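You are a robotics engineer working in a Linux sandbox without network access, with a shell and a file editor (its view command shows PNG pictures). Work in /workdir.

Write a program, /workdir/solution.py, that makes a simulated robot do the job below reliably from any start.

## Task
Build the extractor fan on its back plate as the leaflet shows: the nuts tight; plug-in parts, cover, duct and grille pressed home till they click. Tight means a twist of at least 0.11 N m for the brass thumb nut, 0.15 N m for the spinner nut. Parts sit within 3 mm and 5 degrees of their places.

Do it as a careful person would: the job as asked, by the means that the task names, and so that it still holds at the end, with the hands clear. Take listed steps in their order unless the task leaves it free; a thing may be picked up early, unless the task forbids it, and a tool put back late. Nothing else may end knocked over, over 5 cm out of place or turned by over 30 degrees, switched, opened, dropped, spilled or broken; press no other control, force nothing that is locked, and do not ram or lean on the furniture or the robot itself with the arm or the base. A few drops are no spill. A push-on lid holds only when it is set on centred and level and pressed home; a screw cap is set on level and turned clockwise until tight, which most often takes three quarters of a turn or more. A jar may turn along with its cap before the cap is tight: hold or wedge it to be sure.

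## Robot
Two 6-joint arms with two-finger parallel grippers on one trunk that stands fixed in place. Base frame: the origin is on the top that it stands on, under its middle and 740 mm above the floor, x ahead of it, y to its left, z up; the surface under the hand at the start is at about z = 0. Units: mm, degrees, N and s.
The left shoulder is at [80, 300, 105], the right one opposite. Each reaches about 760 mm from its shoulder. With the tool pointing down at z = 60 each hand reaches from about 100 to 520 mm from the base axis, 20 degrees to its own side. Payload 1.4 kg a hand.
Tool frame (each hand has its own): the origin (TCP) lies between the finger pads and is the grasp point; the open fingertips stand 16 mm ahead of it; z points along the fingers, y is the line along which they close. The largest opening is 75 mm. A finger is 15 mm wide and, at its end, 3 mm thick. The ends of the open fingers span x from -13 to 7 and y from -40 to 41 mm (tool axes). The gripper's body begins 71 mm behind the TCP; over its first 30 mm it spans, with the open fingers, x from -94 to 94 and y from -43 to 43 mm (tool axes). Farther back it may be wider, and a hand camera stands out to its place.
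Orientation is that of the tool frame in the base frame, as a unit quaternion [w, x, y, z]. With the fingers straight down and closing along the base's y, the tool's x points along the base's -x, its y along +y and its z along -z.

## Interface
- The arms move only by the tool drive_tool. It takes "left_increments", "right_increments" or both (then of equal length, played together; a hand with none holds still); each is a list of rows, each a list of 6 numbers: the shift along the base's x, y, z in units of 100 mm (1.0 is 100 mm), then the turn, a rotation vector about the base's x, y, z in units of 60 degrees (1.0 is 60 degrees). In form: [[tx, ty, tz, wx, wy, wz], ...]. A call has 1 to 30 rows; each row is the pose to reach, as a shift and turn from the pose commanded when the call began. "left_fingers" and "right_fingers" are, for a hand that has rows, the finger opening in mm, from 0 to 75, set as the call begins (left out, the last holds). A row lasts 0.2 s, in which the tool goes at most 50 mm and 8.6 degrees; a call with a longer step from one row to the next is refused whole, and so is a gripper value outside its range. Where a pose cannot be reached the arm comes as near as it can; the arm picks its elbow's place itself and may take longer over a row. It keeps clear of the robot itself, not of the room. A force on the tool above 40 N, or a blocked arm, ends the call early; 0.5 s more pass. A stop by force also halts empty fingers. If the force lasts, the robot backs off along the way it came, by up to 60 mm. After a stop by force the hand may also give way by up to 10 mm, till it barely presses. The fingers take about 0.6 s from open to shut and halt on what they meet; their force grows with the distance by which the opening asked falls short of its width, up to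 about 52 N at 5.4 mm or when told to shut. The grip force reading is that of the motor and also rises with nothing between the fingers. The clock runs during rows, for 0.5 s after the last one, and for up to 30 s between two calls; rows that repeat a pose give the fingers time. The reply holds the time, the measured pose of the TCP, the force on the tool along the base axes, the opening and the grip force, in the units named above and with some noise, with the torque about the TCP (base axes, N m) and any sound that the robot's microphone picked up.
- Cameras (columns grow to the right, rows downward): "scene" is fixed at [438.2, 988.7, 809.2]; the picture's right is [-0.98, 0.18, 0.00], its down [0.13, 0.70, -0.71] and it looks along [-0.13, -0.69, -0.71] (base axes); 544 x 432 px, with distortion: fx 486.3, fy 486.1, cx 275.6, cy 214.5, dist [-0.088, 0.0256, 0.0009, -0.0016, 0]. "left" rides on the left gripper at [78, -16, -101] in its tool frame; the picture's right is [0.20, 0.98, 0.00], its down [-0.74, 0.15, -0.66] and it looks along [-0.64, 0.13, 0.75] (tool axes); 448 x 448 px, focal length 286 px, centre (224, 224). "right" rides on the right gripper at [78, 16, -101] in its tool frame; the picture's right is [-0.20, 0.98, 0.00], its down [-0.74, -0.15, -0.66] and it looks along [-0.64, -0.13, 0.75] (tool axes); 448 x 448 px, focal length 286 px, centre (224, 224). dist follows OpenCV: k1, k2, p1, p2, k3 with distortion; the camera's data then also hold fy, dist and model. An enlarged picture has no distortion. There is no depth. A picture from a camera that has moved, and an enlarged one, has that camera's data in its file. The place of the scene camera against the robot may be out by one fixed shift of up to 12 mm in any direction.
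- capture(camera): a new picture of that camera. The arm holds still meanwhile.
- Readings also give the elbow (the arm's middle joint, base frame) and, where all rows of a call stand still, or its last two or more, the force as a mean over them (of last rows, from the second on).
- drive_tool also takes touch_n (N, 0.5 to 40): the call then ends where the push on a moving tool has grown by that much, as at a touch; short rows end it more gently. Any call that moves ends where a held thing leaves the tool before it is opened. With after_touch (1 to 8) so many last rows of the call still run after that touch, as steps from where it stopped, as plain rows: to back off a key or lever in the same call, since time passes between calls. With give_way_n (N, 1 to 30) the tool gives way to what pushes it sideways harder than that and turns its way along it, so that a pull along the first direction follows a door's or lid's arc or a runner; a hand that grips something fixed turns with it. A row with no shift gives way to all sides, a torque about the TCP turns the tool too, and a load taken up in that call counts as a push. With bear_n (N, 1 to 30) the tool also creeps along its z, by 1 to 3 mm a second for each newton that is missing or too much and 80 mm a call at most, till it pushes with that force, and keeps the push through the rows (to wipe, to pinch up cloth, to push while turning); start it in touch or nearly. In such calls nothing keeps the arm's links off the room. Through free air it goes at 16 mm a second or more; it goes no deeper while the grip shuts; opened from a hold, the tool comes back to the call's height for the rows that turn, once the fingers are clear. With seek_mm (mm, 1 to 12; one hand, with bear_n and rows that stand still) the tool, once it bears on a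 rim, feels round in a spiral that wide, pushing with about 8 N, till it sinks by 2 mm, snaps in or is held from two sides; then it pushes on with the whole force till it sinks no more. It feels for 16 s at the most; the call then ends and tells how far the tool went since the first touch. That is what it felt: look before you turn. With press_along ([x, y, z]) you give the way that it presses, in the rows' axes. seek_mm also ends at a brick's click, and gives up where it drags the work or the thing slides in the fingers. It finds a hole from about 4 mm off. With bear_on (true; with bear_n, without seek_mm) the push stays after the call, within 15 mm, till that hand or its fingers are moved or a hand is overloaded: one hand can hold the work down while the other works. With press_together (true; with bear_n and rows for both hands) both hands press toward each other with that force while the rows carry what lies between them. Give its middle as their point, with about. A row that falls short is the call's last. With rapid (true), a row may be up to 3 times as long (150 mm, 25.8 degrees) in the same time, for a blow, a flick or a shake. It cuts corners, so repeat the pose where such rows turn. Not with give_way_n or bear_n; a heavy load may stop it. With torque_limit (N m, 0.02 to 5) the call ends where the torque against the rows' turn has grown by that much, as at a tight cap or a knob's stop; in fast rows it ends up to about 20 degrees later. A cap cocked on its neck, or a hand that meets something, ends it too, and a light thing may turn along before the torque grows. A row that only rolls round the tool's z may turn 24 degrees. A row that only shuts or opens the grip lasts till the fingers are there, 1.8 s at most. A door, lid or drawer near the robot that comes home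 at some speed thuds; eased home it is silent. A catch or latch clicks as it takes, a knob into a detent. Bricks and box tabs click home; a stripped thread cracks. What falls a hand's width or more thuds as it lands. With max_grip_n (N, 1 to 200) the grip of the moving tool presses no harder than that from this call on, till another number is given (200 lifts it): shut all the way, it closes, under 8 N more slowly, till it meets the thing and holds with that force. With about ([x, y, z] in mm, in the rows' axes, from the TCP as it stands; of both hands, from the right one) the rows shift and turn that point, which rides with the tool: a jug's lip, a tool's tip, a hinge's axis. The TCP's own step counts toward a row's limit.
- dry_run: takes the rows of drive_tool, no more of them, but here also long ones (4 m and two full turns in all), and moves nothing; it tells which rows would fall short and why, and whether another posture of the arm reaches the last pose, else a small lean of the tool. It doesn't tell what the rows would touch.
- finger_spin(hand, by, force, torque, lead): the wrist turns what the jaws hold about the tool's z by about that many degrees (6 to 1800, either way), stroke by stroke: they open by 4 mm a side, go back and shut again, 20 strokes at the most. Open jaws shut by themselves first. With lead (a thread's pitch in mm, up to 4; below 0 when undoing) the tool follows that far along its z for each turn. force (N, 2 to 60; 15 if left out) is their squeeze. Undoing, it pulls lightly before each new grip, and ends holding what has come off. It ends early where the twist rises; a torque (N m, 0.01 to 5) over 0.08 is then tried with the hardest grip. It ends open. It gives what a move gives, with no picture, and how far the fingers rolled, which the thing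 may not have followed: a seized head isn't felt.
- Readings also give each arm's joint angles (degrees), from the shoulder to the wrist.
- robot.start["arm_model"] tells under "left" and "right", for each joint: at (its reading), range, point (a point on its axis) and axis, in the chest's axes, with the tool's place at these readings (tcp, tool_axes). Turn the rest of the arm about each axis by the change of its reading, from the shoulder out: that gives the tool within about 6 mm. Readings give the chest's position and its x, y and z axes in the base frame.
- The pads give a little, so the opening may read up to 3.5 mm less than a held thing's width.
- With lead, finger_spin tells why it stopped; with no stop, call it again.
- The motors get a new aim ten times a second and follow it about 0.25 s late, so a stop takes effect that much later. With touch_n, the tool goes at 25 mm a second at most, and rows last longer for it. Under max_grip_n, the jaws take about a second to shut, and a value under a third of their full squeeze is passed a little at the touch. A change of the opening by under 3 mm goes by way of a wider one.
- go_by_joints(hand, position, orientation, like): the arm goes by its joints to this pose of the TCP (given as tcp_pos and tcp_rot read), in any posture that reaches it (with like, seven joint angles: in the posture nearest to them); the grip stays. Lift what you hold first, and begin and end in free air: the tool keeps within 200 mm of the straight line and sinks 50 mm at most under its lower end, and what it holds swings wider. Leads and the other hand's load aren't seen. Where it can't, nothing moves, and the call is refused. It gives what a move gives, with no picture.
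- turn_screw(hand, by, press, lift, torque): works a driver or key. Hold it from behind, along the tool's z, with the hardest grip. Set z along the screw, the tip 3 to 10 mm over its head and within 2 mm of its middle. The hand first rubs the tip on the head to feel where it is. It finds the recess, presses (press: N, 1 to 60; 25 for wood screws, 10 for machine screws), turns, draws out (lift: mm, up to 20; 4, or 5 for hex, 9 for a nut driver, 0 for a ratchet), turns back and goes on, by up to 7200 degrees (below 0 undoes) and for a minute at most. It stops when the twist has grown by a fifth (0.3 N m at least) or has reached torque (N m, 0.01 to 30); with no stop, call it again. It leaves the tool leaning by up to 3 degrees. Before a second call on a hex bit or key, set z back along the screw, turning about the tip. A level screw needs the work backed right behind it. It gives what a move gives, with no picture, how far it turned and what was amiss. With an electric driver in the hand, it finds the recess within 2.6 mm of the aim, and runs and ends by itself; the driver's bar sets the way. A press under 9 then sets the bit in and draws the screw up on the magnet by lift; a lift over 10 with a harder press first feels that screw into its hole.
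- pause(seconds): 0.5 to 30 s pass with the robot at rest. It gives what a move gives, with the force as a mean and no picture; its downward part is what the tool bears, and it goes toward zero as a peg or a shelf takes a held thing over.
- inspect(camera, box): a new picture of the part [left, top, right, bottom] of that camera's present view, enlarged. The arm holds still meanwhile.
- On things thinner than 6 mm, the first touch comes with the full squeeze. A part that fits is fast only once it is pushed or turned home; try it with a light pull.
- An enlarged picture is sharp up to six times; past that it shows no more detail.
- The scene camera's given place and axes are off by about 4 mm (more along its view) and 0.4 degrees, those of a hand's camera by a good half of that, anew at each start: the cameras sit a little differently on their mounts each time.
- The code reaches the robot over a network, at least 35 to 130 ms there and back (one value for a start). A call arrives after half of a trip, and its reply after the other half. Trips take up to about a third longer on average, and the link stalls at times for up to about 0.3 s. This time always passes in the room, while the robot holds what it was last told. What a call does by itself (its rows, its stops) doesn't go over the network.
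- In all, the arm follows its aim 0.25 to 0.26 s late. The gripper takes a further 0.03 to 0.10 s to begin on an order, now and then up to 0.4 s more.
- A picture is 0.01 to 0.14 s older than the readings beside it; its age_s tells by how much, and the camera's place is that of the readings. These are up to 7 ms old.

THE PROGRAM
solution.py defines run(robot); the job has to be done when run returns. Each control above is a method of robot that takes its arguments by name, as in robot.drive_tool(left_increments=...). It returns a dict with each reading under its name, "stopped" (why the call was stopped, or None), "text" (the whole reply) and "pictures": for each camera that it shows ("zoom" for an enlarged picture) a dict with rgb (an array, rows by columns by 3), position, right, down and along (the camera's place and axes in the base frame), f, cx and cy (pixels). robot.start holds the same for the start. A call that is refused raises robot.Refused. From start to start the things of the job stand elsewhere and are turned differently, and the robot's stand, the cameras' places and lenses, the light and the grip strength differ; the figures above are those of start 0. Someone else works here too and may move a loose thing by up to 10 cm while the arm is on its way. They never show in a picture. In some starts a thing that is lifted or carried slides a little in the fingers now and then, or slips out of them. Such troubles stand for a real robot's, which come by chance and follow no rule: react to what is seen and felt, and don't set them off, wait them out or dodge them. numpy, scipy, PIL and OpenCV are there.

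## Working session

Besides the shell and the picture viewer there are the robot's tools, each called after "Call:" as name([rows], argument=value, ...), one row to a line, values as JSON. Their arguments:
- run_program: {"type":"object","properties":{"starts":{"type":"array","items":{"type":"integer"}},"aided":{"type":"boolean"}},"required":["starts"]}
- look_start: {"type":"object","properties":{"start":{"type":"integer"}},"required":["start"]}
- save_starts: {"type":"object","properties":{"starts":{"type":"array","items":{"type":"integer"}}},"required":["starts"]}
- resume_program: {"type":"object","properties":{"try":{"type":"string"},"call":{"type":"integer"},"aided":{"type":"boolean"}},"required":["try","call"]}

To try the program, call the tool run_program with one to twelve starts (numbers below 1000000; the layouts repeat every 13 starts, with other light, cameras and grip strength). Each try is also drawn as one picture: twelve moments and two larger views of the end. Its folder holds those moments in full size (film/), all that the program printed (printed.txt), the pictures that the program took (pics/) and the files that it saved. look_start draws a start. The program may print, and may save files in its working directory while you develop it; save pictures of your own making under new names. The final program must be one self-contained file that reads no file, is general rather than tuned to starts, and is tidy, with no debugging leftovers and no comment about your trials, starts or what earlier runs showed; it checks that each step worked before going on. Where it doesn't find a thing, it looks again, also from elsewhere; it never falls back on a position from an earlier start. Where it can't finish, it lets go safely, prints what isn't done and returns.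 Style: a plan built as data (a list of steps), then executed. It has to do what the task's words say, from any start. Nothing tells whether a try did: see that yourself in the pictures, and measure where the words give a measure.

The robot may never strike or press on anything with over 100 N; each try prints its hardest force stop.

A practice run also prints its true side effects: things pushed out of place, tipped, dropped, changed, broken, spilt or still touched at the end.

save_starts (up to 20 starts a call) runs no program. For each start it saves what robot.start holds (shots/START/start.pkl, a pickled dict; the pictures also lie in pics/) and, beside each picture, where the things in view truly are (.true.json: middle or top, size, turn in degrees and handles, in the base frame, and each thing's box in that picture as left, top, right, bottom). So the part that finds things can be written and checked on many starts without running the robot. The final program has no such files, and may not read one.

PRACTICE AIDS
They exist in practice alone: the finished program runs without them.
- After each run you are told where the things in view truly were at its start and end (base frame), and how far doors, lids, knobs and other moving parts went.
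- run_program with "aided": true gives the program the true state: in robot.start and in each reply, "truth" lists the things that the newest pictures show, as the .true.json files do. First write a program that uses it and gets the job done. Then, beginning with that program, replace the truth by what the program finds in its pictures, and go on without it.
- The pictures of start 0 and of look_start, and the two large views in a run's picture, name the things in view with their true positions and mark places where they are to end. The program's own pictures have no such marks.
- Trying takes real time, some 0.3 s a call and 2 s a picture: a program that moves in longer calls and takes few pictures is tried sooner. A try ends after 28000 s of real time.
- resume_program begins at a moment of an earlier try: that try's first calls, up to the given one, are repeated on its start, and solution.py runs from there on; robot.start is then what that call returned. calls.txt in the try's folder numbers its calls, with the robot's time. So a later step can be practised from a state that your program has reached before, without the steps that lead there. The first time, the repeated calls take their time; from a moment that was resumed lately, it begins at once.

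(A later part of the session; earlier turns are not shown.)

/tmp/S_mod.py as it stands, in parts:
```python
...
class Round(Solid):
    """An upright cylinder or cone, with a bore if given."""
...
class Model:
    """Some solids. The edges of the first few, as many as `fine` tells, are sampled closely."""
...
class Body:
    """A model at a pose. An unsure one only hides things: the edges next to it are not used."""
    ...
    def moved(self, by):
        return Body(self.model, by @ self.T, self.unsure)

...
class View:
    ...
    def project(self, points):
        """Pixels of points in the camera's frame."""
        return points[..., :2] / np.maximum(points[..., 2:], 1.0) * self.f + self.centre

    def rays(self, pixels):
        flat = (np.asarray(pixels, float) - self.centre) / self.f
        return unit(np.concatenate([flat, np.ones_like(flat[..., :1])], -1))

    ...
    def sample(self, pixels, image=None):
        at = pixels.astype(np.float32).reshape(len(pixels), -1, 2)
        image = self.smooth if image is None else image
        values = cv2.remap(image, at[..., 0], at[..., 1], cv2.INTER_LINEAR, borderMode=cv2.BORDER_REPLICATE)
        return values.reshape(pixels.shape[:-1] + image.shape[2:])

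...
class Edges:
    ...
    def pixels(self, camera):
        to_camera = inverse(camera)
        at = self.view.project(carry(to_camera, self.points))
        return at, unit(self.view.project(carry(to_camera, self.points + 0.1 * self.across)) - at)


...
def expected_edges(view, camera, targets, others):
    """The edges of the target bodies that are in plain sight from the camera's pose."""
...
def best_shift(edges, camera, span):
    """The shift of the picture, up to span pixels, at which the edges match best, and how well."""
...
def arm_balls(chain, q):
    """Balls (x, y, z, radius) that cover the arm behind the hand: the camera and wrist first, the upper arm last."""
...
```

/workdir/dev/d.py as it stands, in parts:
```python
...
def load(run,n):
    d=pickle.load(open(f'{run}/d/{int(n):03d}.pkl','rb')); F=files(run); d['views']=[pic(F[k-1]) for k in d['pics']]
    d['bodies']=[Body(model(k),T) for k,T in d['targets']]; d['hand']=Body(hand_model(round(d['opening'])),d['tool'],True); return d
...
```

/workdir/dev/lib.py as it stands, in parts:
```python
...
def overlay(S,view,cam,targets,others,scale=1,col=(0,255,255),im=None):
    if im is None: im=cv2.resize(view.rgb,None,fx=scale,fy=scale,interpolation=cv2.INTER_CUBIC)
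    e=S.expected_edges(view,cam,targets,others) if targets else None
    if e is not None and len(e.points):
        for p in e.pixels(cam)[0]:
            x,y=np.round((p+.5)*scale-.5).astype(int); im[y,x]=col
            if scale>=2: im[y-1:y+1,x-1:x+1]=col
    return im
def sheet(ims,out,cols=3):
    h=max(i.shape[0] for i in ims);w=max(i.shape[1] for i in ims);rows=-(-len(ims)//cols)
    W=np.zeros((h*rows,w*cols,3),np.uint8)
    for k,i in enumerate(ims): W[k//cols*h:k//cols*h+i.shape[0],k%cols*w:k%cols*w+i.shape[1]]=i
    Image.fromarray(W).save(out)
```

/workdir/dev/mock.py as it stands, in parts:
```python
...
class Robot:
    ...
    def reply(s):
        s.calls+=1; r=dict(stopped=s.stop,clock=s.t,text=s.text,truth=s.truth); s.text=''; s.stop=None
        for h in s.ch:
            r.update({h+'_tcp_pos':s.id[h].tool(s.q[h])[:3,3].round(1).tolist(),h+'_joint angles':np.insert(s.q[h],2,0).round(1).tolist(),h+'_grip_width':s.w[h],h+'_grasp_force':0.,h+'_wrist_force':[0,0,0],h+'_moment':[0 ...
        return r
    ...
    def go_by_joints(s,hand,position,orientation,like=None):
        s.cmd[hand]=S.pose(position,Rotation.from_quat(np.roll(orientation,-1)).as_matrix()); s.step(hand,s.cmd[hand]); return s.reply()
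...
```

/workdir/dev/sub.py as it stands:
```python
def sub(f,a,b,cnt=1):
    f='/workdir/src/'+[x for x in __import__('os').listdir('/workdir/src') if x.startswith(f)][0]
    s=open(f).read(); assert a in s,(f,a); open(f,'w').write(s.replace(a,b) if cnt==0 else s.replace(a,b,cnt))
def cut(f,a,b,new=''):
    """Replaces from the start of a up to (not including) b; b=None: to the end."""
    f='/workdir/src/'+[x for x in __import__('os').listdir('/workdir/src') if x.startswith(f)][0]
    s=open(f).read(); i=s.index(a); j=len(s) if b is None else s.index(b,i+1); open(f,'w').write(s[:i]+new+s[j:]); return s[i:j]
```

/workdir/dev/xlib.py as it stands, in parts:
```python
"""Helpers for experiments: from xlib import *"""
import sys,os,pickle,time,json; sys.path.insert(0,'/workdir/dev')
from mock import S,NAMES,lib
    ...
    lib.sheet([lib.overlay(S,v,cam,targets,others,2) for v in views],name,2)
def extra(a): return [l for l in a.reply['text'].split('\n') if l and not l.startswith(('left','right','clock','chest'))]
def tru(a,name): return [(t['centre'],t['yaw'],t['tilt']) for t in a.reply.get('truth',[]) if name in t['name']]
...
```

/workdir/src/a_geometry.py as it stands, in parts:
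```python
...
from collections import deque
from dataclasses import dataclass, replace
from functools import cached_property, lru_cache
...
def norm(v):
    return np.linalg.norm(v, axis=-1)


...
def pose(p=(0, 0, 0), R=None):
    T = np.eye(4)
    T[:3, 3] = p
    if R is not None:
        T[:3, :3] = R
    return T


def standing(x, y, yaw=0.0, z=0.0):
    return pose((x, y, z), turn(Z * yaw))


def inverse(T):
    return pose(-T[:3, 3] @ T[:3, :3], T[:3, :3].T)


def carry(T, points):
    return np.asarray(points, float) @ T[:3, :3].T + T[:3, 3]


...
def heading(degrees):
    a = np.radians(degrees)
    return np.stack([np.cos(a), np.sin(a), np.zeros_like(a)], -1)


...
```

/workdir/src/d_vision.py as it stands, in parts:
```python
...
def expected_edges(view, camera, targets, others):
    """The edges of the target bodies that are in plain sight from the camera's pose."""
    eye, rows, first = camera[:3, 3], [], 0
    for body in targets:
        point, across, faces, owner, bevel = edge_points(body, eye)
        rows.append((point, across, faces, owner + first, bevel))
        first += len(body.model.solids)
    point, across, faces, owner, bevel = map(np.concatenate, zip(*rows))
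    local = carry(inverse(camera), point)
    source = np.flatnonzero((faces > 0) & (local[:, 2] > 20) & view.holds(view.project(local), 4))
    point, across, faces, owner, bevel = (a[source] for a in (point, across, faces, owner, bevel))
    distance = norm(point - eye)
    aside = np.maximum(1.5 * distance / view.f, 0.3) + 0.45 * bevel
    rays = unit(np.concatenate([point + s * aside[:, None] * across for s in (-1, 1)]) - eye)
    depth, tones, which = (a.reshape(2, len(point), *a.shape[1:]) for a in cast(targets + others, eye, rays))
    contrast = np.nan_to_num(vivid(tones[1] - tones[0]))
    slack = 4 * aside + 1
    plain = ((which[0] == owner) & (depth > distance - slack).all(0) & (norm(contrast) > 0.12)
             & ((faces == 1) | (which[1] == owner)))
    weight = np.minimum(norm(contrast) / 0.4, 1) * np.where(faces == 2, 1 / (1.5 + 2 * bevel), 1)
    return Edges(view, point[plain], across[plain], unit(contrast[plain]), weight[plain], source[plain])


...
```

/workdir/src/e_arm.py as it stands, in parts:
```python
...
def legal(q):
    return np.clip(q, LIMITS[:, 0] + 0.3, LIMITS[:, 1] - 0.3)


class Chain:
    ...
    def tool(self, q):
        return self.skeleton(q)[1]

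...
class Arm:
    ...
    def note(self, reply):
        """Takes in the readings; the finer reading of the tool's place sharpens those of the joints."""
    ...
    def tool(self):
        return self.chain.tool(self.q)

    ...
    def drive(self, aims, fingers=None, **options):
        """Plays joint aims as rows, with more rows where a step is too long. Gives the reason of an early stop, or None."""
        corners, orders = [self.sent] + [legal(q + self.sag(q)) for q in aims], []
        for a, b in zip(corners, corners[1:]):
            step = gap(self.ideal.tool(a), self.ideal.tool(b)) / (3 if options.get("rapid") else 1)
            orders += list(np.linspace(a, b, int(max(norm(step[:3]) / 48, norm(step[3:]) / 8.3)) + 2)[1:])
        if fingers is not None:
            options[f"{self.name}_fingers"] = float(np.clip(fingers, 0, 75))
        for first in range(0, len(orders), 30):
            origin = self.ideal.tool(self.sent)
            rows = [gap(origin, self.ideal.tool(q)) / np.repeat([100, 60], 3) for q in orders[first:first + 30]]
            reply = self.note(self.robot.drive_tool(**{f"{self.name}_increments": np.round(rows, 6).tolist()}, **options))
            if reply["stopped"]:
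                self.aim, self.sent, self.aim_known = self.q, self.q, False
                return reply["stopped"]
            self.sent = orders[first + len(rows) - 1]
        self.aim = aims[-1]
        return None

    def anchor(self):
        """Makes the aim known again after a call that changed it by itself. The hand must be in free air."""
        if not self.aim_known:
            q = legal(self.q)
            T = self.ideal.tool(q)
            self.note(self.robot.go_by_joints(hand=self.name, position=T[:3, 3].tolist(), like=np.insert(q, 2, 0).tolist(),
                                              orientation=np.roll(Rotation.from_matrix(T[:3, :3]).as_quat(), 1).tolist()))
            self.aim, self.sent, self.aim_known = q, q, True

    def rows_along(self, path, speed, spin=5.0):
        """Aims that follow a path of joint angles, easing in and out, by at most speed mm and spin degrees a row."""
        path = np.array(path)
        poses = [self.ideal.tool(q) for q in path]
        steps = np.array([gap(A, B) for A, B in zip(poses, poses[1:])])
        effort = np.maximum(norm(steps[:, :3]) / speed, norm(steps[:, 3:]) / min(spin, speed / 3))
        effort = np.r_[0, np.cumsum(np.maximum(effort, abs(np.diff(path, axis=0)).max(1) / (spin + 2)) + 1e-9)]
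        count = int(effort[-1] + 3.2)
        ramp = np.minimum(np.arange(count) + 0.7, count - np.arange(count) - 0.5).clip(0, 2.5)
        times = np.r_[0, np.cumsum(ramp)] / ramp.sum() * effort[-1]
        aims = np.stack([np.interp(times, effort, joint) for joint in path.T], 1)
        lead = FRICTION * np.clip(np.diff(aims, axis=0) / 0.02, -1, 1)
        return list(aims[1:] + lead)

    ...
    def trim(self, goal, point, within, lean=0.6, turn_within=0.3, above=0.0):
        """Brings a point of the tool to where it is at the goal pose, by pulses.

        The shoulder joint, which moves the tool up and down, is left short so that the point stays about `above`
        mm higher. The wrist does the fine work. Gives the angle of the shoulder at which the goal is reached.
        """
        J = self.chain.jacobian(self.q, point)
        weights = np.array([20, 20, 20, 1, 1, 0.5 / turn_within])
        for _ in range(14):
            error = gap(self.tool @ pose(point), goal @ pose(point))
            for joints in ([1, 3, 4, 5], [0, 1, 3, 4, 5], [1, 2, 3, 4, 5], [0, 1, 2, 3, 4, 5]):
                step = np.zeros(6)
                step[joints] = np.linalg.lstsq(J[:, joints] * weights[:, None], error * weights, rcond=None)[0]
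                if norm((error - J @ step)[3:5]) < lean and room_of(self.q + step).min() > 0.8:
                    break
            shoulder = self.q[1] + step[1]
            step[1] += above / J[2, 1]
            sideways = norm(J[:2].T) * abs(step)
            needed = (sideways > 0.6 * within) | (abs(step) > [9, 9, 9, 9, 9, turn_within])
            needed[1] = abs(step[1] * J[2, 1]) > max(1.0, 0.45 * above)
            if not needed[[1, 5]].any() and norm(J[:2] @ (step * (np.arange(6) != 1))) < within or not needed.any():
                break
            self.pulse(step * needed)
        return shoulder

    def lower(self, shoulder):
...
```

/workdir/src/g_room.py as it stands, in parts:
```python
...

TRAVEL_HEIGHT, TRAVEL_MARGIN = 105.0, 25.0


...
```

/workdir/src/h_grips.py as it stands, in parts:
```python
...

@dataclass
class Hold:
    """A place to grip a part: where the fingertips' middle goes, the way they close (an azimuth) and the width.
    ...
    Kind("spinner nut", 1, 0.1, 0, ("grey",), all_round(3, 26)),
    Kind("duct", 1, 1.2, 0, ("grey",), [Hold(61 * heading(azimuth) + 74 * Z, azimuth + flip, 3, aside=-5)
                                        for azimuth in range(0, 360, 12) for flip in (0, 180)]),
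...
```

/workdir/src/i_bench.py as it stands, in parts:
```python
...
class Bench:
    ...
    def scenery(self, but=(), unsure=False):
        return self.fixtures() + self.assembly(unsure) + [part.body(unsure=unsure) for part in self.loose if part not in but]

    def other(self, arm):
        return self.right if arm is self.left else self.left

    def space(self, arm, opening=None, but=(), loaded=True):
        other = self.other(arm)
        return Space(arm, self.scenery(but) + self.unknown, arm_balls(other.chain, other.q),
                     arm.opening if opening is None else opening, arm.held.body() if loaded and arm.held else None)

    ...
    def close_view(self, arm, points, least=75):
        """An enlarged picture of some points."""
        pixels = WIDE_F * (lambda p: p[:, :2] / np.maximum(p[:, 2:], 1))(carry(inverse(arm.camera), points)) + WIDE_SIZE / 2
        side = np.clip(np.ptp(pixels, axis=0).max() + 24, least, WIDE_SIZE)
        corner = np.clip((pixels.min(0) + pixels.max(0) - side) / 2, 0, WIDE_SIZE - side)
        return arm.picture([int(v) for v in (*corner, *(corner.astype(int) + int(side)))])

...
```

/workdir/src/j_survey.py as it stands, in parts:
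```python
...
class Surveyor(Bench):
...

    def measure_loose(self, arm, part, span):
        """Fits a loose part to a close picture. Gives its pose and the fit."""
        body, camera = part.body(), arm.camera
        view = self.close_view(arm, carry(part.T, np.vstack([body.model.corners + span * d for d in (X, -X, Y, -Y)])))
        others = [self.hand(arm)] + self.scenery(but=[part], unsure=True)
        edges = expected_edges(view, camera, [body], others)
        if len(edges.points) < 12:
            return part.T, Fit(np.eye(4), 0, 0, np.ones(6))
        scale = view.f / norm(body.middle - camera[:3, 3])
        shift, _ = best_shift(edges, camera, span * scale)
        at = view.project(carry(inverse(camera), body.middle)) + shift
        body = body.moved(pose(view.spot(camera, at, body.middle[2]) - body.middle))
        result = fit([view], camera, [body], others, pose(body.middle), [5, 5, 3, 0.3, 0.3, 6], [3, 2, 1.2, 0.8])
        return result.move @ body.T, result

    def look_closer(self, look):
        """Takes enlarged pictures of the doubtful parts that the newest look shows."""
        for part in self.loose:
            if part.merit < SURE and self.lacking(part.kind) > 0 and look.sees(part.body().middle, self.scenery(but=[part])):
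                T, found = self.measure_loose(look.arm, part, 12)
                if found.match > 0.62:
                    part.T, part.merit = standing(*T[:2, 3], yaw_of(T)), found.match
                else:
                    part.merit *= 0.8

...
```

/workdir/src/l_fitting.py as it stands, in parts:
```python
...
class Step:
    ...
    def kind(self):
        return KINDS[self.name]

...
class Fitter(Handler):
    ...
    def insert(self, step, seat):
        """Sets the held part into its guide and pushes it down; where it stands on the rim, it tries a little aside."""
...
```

```bash
cd /workdir && cat > /tmp/e1.py <<'E'
import sys; sys.path.insert(0,'/workdir/dev')
from sub import *
# arms: rows that fall short
sub('e_','''            self.sent = orders[first + len(rows) - 1]
        self.aim = aims[-1]
        return None
''','''            self.sent = orders[first + len(rows) - 1]
            self.aim = self.sent - self.sag(self.sent)
            if "out of reach" in reply["text"]:
                self.lose_aim()
                self.anchor()
        return None

    def lose_aim(self):
        self.aim, self.sent, self.aim_known = self.q, self.q, False
''')
sub('e_','''                self.aim, self.sent, self.aim_known = self.q, self.q, False
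                return reply''','''                self.lose_aim()
                return reply''')
cut('e_','    def anchor(self):','    def rows_along','''    def anchor(self):
        """Makes the aim known again after a call that changed it by itself."""
        if not self.aim_known:
            q = legal(self.q)
            T = self.ideal.tool(q)
            with suppress(self.robot.Refused):
                self.note(self.robot.go_by_joints(
                    hand=self.name, position=T[:3, 3].tolist(), like=np.insert(q, 2, 0).tolist(),
                    orientation=np.roll(Rotation.from_matrix(T[:3, :3]).as_quat(), 1).tolist()))
                self.aim, self.sent, self.aim_known = q, q, True

''')
sub('a_','from dataclasses import','from contextlib import suppress\nfrom dataclasses import')
# trim gives up when it gets nowhere
sub('e_','''        for _ in range(14):
            error = gap(self.tool @ pose(point), goal @ pose(point))
''','''        errors = []
        for _ in range(14):
            error = gap(self.tool @ pose(point), goal @ pose(point))
            errors.append(norm(error[:3] + above * Z))
''')
sub('e_','''< within or not needed.any():
                break
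''','''< within or not needed.any():
                break
            if len(errors) > 4 and min(errors[-4:]) > max(2.5, 0.8 * errors[-5]):
                break
''')
# room for the robot's own guard against meeting itself
sub('g_','TRAVEL_HEIGHT, TRAVEL_MARGIN = 105.0, 25.0','''TRAVEL_HEIGHT, TRAVEL_MARGIN = 105.0, 25.0
ARM_GUARD = 20.0  # The robot will not bring its arms nearer to each other than this.''')
sub('i_','arm_balls(other.chain, other.q),\n','arm_balls(other.chain, other.q) + (0, 0, 0, ARM_GUARD),\n')
# creases between two solids of one model
sub('d_','& ((faces == 1) | (which[1] == owner)))','& ((faces == 1) | (depth[1] < distance + slack)))')
# loose parts: several turns, and the shift taken across the line of sight
cut('j_','    def measure_loose','    def look_closer','''    def measure_loose(self, arm, part, span):
        """Fits a loose part to a close picture, beginning from several turns of it. Gives its pose and the fit."""
        model, camera = part.kind.model, arm.camera
        view = self.close_view(arm, carry(part.T, np.vstack([model.corners + span * d for d in (X, -X, Y, -Y)])))
        others = [self.hand(arm)] + self.scenery(but=[part], unsure=True)
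        best = part.T, Fit(np.eye(4), 0, 0, np.ones(6))
        for yaw in part.kind.period * np.arange(0, 1, 1 / 6 if part.kind.period else 1):
            body = Body(model, standing(*part.T[:2, 3], yaw) @ standing(*-part.T[:2, 3]) @ part.T)
            body = body.moved(slid_across(view, camera, [body], others, body.middle, span))
            result = fit([view], camera, [body], others, pose(body.middle), [5, 5, 3, 0.3, 0.3, 6], [3, 2, 1.2, 0.8])
            if result.match > best[1].match + 0.02:
                best = result.move @ body.T, result
        return best

''')
sub('d_','''@dataclass
class Fit:''','''def slid_across(view, camera, targets, others, point, span):
    """The move of some bodies across the line of sight to a point, by up to span mm, at which their edges match best."""
    edges, distance = expected_edges(view, camera, targets, others), norm(point - camera[:3, 3])
    if len(edges.points) < 12:
        return np.eye(4)
    pixel = view.project(carry(inverse(camera), point)) + best_shift(edges, camera, span * view.f / distance)[0]
    return pose(carry(camera, view.rays(pixel) * distance) - point)


@dataclass
class Fit:''')
sub('h_','Hold(61 * heading(azimuth) + 74 * Z','Hold(61 * heading(azimuth) + 64 * Z')
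E
python /tmp/e1.py; sed -i "s/if l and not l.startswith(('left','right','clock','chest'))/if l and ('out of reach' in l or not l.startswith(('left','right','clock','chest')))/" dev/xlib.py
cat > /tmp/t2.py <<'E'
import sys; sys.path.insert(0,'/workdir/dev')
from xlib import *
import d as D
for run,ns in (('035_start3',[33,35,36,37,38,39,42]),('035_start8',[31,32,33]),('035_start6',[48,49,50])):
    for n in ns:
        d=D.load('/workdir/runs/'+run,n); v=d['views'][-1]; k=[i for i,(k,T) in enumerate(d['targets']) if k=='spinner nut'][0]
        body=d['bodies'][k]; others=[d['hand']]+[b for i,b in enumerate(d['bodies']) if i!=k]
        if not d['held'] and len(d['bodies'])==1: body=Body(body.model,[T for nm,T in d['loose'] if nm=='spinner nut'][0]); body=body.moved(slid_across(v,d['cam'],[body],others,body.middle,14))
        r=fit([v],d['cam'],[body],others,pose(body.middle),[3,3,3,.3,.3,3],[4,2.5,1.5,1,.6]); T=r.move@body.T
        e=expected_edges(v,d['cam'],[Body(body.model,T)],others); at,nm=e.pixels(d['cam']); 
        own=carry(inverse(T),e.points); low=own[:,2]<5
        col=lambda s,m:v.sample(at[m]+s*4*nm[m]).mean(0).round()
        print(run,n,'m %.2f'%r.match,r.count,gap(d['bodies'][k].T,T)[:3].round(1),'z %.1f'%T[2,3],'low in/out',col(-1,low),col(1,low),'high',col(-1,own[:,2]>15) if (own[:,2]>15).any() else '')
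E
python /tmp/t2.py
```

```text
035_start3 33 m 0.78 76 [-0.1  0.1 -0.2] z 4.4 low in/out [ 9. 13. 10.] [12. 19. 14.] high 
035_start3 35 m 0.22 44 [ 1.2 -0.9 -0.9] z 30.0 low in/out [32. 43. 36.] [31. 43. 35.] high Traceback (most recent call last):
  File "/tmp/t2.py", line 13, in <module>
    print(run,n,'m %.2f'%r.match,r.count,gap(d['bodies'][k].T,T)[:3].round(1),'z %.1f'%T[2,3],'low in/out',col(-1,low),col(1,low),'high',col(-1,own[:,2]>15) if (own[:,2]>15).any() else '')
                                                                                                           ~~~^^^^^^^^
  File "/tmp/t2.py", line 12, in <lambda>
    col=lambda s,m:v.sample(at[m]+s*4*nm[m]).mean(0).round()
                   ~~~~~~~~^^^^^^^^^^^^^^^^^
  File "/tmp/S_7096.py", line 429, in sample
    at = pixels.astype(np.float32).reshape(len(pixels), -1, 2)
ValueError: cannot reshape array of size 0 into shape (0,newaxis,2)
```

```bash
cd /workdir && cat > /tmp/t2.py <<'E'
import sys; sys.path.insert(0,'/workdir/dev')
from xlib import *
import d as D
for run,n,x,ys in (('035_start3',33,222,range(118,160,4)),('035_start3',35,242,range(90,160,6)),('035_start3',36,262,range(95,125,4)),('035_start3',38,230,range(92,120,4))):
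    d=D.load('/workdir/runs/'+run,n); v=d['views'][-1]; print(n,v.size,[tuple(int(c) for c in v.smooth[int(y*v.size[1]/448),int(x*v.size[0]/448)].round()) for y in ys])
d=D.load('/workdir/runs/035_start3',35); v=d['views'][-1]; body=d['bodies'][0]; out=[]
for dx,dy,dz in product((-4,0,4),(-2,0,2),(-6,-3,0,3)):
    b=body.moved(pose(d['tool'][:3,:3]@(dx,dy,dz)))
    r=fit([v],d['cam'],[b],[d['hand']],d['tool']@pose((inverse(d['tool'])@b.T)[:3,3]),[3,1.5,2,.7,1.5,1.5],[2.5,1.5,1,.6]); out.append((r.match,r.count,(inverse(d['tool'])@r.move@b.T)[:3,3].round(1)))
print((inverse(d['tool'])@body.T)[:3,3]); [print(o) for o in sorted(out,key=lambda o:-o[0])[:6]]
E
python /tmp/t2.py
```

```text
33 [448 448] [(19, 28, 21), (15, 22, 16), (9, 14, 11), (7, 11, 8), (5, 9, 5), (23, 25, 23), (29, 31, 28), (34, 37, 33), (37, 41, 36), (37, 41, 36), (38, 42, 38)]
35 [448 448] [(24, 36, 29), (25, 37, 29), (33, 42, 35), (50, 54, 49), (49, 54, 48), (49, 54, 48), (50, 54, 49), (51, 56, 50), (53, 56, 51), (50, 52, 47), (54, 56, 51), (55, 57, 51)]
36 [448 448] [(37, 54, 44), (38, 54, 45), (39, 55, 46), (56, 66, 58), (55, 62, 56), (56, 62, 56), (57, 62, 56), (57, 62, 57)]
38 [448 448] [(37, 59, 51), (36, 58, 50), (37, 58, 51), (45, 61, 57), (53, 65, 64), (47, 59, 57), (48, 58, 57)]
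[-0.5  -1.82 20.94]
(np.float64(0.2549962494040866), 46, array([ 1.8, -1.3, 23.5]))
(np.float64(0.23876137198456876), 44, array([-1.3, -2.4, 23.8]))
(np.float64(0.2366647144926417), 45, array([ 4.2, -1.4, 18.2]))
(np.float64(0.23236245868963795), 44, array([ 0.8, -2.1, 21.3]))
(np.float64(0.23037253825122694), 47, array([ 4.4, -1. , 18.1]))
(np.float64(0.2145017907249463), 44, array([ 0.2, -1.8, 24.1]))
```

```bash
cd /workdir && cat > /tmp/t2.py <<'E'
import sys; sys.path.insert(0,'/workdir/dev')
from xlib import *
import d as D
Ds=[(run,n,D.load('/workdir/runs/'+run,n)) for run,ns in (('035_start3',[33,35,36,37,38,39,42]),('035_start8',[31,32,33]),('035_start6',[48,49,50])) for n in ns]
for side,top in (((70,72,70),GREY),((86,92,86),GREY),((96,100,95),(120,120,117)),((96,100,95),(105,106,104))):
    model=Model([Round(13,0,13,top,side,bevel=.5,step=1),Round(13,13,20,top,top,top_radius=8,bevel=.5,step=1)]); print(side,top); row=[]
    for run,n,d in Ds:
        v=d['views'][-1]; k=[i for i,(k,T) in enumerate(d['targets']) if k=='spinner nut'][0]
        body=Body(model,d['bodies'][k].T); others=[d['hand']]+[b for i,b in enumerate(d['bodies']) if i!=k]
        if not d['held'] and len(d['bodies'])==1: body=Body(model,[T for nm,T in d['loose'] if nm=='spinner nut'][0]); body=body.moved(slid_across(v,d['cam'],[body],others,body.middle,14))
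        r=fit([v],d['cam'],[body],others,pose(body.middle),[3,3,3,.3,.3,3],[4,2.5,1.5,1,.6]); T=r.move@body.T
        row.append('%d:%.2f/%d z%.1f'%(n,r.match,r.count,T[2,3]))
    print('  ',*row,sep=' | ')
E
python /tmp/t2.py
```

```text
(70, 72, 70) (115, 115, 112)
   | 33:0.78/76 z4.4 | 35:0.22/44 z30.0 | 36:0.36/50 z27.8 | 37:0.66/75 z-1.4 | 38:0.60/86 z31.4 | 39:0.45/86 z108.5 | 42:0.70/56 z84.9 | 31:0.73/75 z-1.3 | 32:0.37/74 z34.0 | 33:0.79/71 z108.9 | 48:0.71/77 z-1.1 | 49:0.11/91 z40.8 | 50:0.84/87 z109.0
(86, 92, 86) (115, 115, 112)
   | 33:0.83/76 z1.3 | 35:0.42/42 z29.9 | 36:0.38/50 z27.7 | 37:0.68/65 z-1.8 | 38:0.68/86 z31.4 | 39:0.45/86 z108.4 | 42:0.70/56 z84.9 | 31:0.69/75 z-1.6 | 32:0.52/73 z33.8 | 33:0.79/71 z108.9 | 48:0.65/77 z2.0 | 49:0.25/90 z41.4 | 50:0.88/87 z109.0
(96, 100, 95) (120, 120, 117)
   | 33:0.84/76 z1.3 | 35:0.11/43 z31.2 | 36:0.39/50 z27.7 | 37:0.69/63 z-1.9 | 38:0.65/86 z31.4 | 39:0.45/86 z108.3 | 42:0.70/56 z84.9 | 31:0.69/75 z-1.6 | 32:0.56/73 z33.9 | 33:0.79/71 z108.9 | 48:0.62/77 z2.2 | 49:0.31/88 z41.9 | 50:0.88/87 z109.0
(96, 100, 95) (105, 106, 104)
   | 33:0.87/70 z1.2 | 35:0.59/40 z29.6 | 36:0.31/43 z27.2 | 37:0.69/60 z-1.8 | 38:0.73/64 z31.4 | 39:0.50/64 z108.1 | 42:0.70/57 z84.9 | 31:0.72/70 z-1.7 | 32:0.57/62 z33.7 | 33:0.82/60 z108.9 | 48:0.62/75 z-2.1 | 49:0.25/64 z39.8 | 50:0.92/65 z109.0
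```

```bash
cd /workdir && cat > /tmp/t2.py <<'E'
import sys; sys.path.insert(0,'/workdir/dev')
from xlib import *
import d as D
Ds=[(run,n,D.load('/workdir/runs/'+run,n)) for run,ns in (('035_start3',[33,35,36,37,38,39,42]),('035_start8',[31,32,33]),('035_start6',[48,49,50])) for n in ns]
ims=[]
for share in (.6,.8,.9,1):
  S.vivid=lambda d:d-share*d.mean(-1,keepdims=True)
  for side,top in (((86,88,86),(100,100,98)),):
    model=Model([Round(13,0,13,top,side,bevel=.5,step=1),Round(13,13,20,top,top,top_radius=8,bevel=.5,step=1)]); print(share,side,top); row=[]
    for run,n,d in Ds:
        v=d['views'][-1]; k=[i for i,(k,T) in enumerate(d['targets']) if k=='spinner nut'][0]
        body=Body(model,d['bodies'][k].T); others=[d['hand']]+[b for i,b in enumerate(d['bodies']) if i!=k]
        if not d['held'] and len(d['bodies'])==1: body=Body(model,[T for nm,T in d['loose'] if nm=='spinner nut'][0]); body=body.moved(slid_across(v,d['cam'],[body],others,body.middle,14))
        r=fit([v],d['cam'],[body],others,pose(body.middle),[3,3,3,.3,.3,3],[4,2.5,1.5,1,.6]); T=r.move@body.T
        row.append('%d:%.2f/%d z%.1f'%(n,r.match,r.count,T[2,3]))
        if share==.9: 
            im=lib.overlay(S,v,d['cam'],[Body(model,T)],others,1,col=(255,0,0),im=(255*(v.rgb/255.)**.6).astype(np.uint8)); ims.append(im)
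    print('  ',*row,sep=' | ')
lib.sheet([ims[k] for k in (0,1,2,5,8,10,11,12)],'/tmp/d.png',4)
E
python /tmp/t2.py
```

```text
0.6 (86, 88, 86) (100, 100, 98)
   | 33:0.86/70 z1.3 | 35:0.60/38 z30.0 | 36:0.29/43 z27.2 | 37:0.70/62 z-1.8 | 38:0.80/64 z31.4 | 39:0.53/64 z108.3 | 42:0.69/57 z84.9 | 31:0.73/74 z-1.6 | 32:0.50/62 z33.3 | 33:0.82/60 z108.9 | 48:0.61/75 z-2.0 | 49:0.36/66 z30.9 | 50:0.93/65 z109.0
0.8 (86, 88, 86) (100, 100, 98)
   | 33:0.81/70 z1.3 | 35:0.70/33 z30.3 | 36:0.15/43 z26.2 | 37:0.75/74 z-1.7 | 38:0.88/64 z31.4 | 39:0.72/64 z108.1 | 42:0.69/62 z85.0 | 31:0.74/74 z-1.4 | 32:0.47/61 z29.8 | 33:0.85/60 z108.9 | 48:0.59/75 z-1.7 | 49:0.43/67 z30.3 | 50:0.93/65 z109.0
0.9 (86, 88, 86) (100, 100, 98)
   | 33:0.79/70 z1.3 | 35:0.72/36 z28.1 | 36:0.22/43 z27.1 | 37:0.76/74 z-1.6 | 38:0.94/64 z31.4 | 39:0.90/55 z107.9 | 42:0.70/64 z85.0 | 31:0.78/74 z-1.3 | 32:0.49/61 z29.8 | 33:0.88/54 z108.8 | 48:0.74/75 z-1.3 | 49:0.43/67 z30.4 | 50:0.97/59 z109.0
1 (86, 88, 86) (100, 100, 98)
   | 33:0.82/70 z1.3 | 35:0.88/36 z28.0 | 36:0.38/42 z31.5 | 37:0.76/74 z-1.6 | 38:0.97/64 z31.2 | 39:0.92/56 z107.8 | 42:0.71/66 z85.1 | 31:0.77/74 z-1.3 | 32:0.49/61 z29.9 | 33:0.89/54 z108.8 | 48:0.77/75 z-1.2 | 49:0.43/67 z30.5 | 50:0.98/59 z109.0
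```

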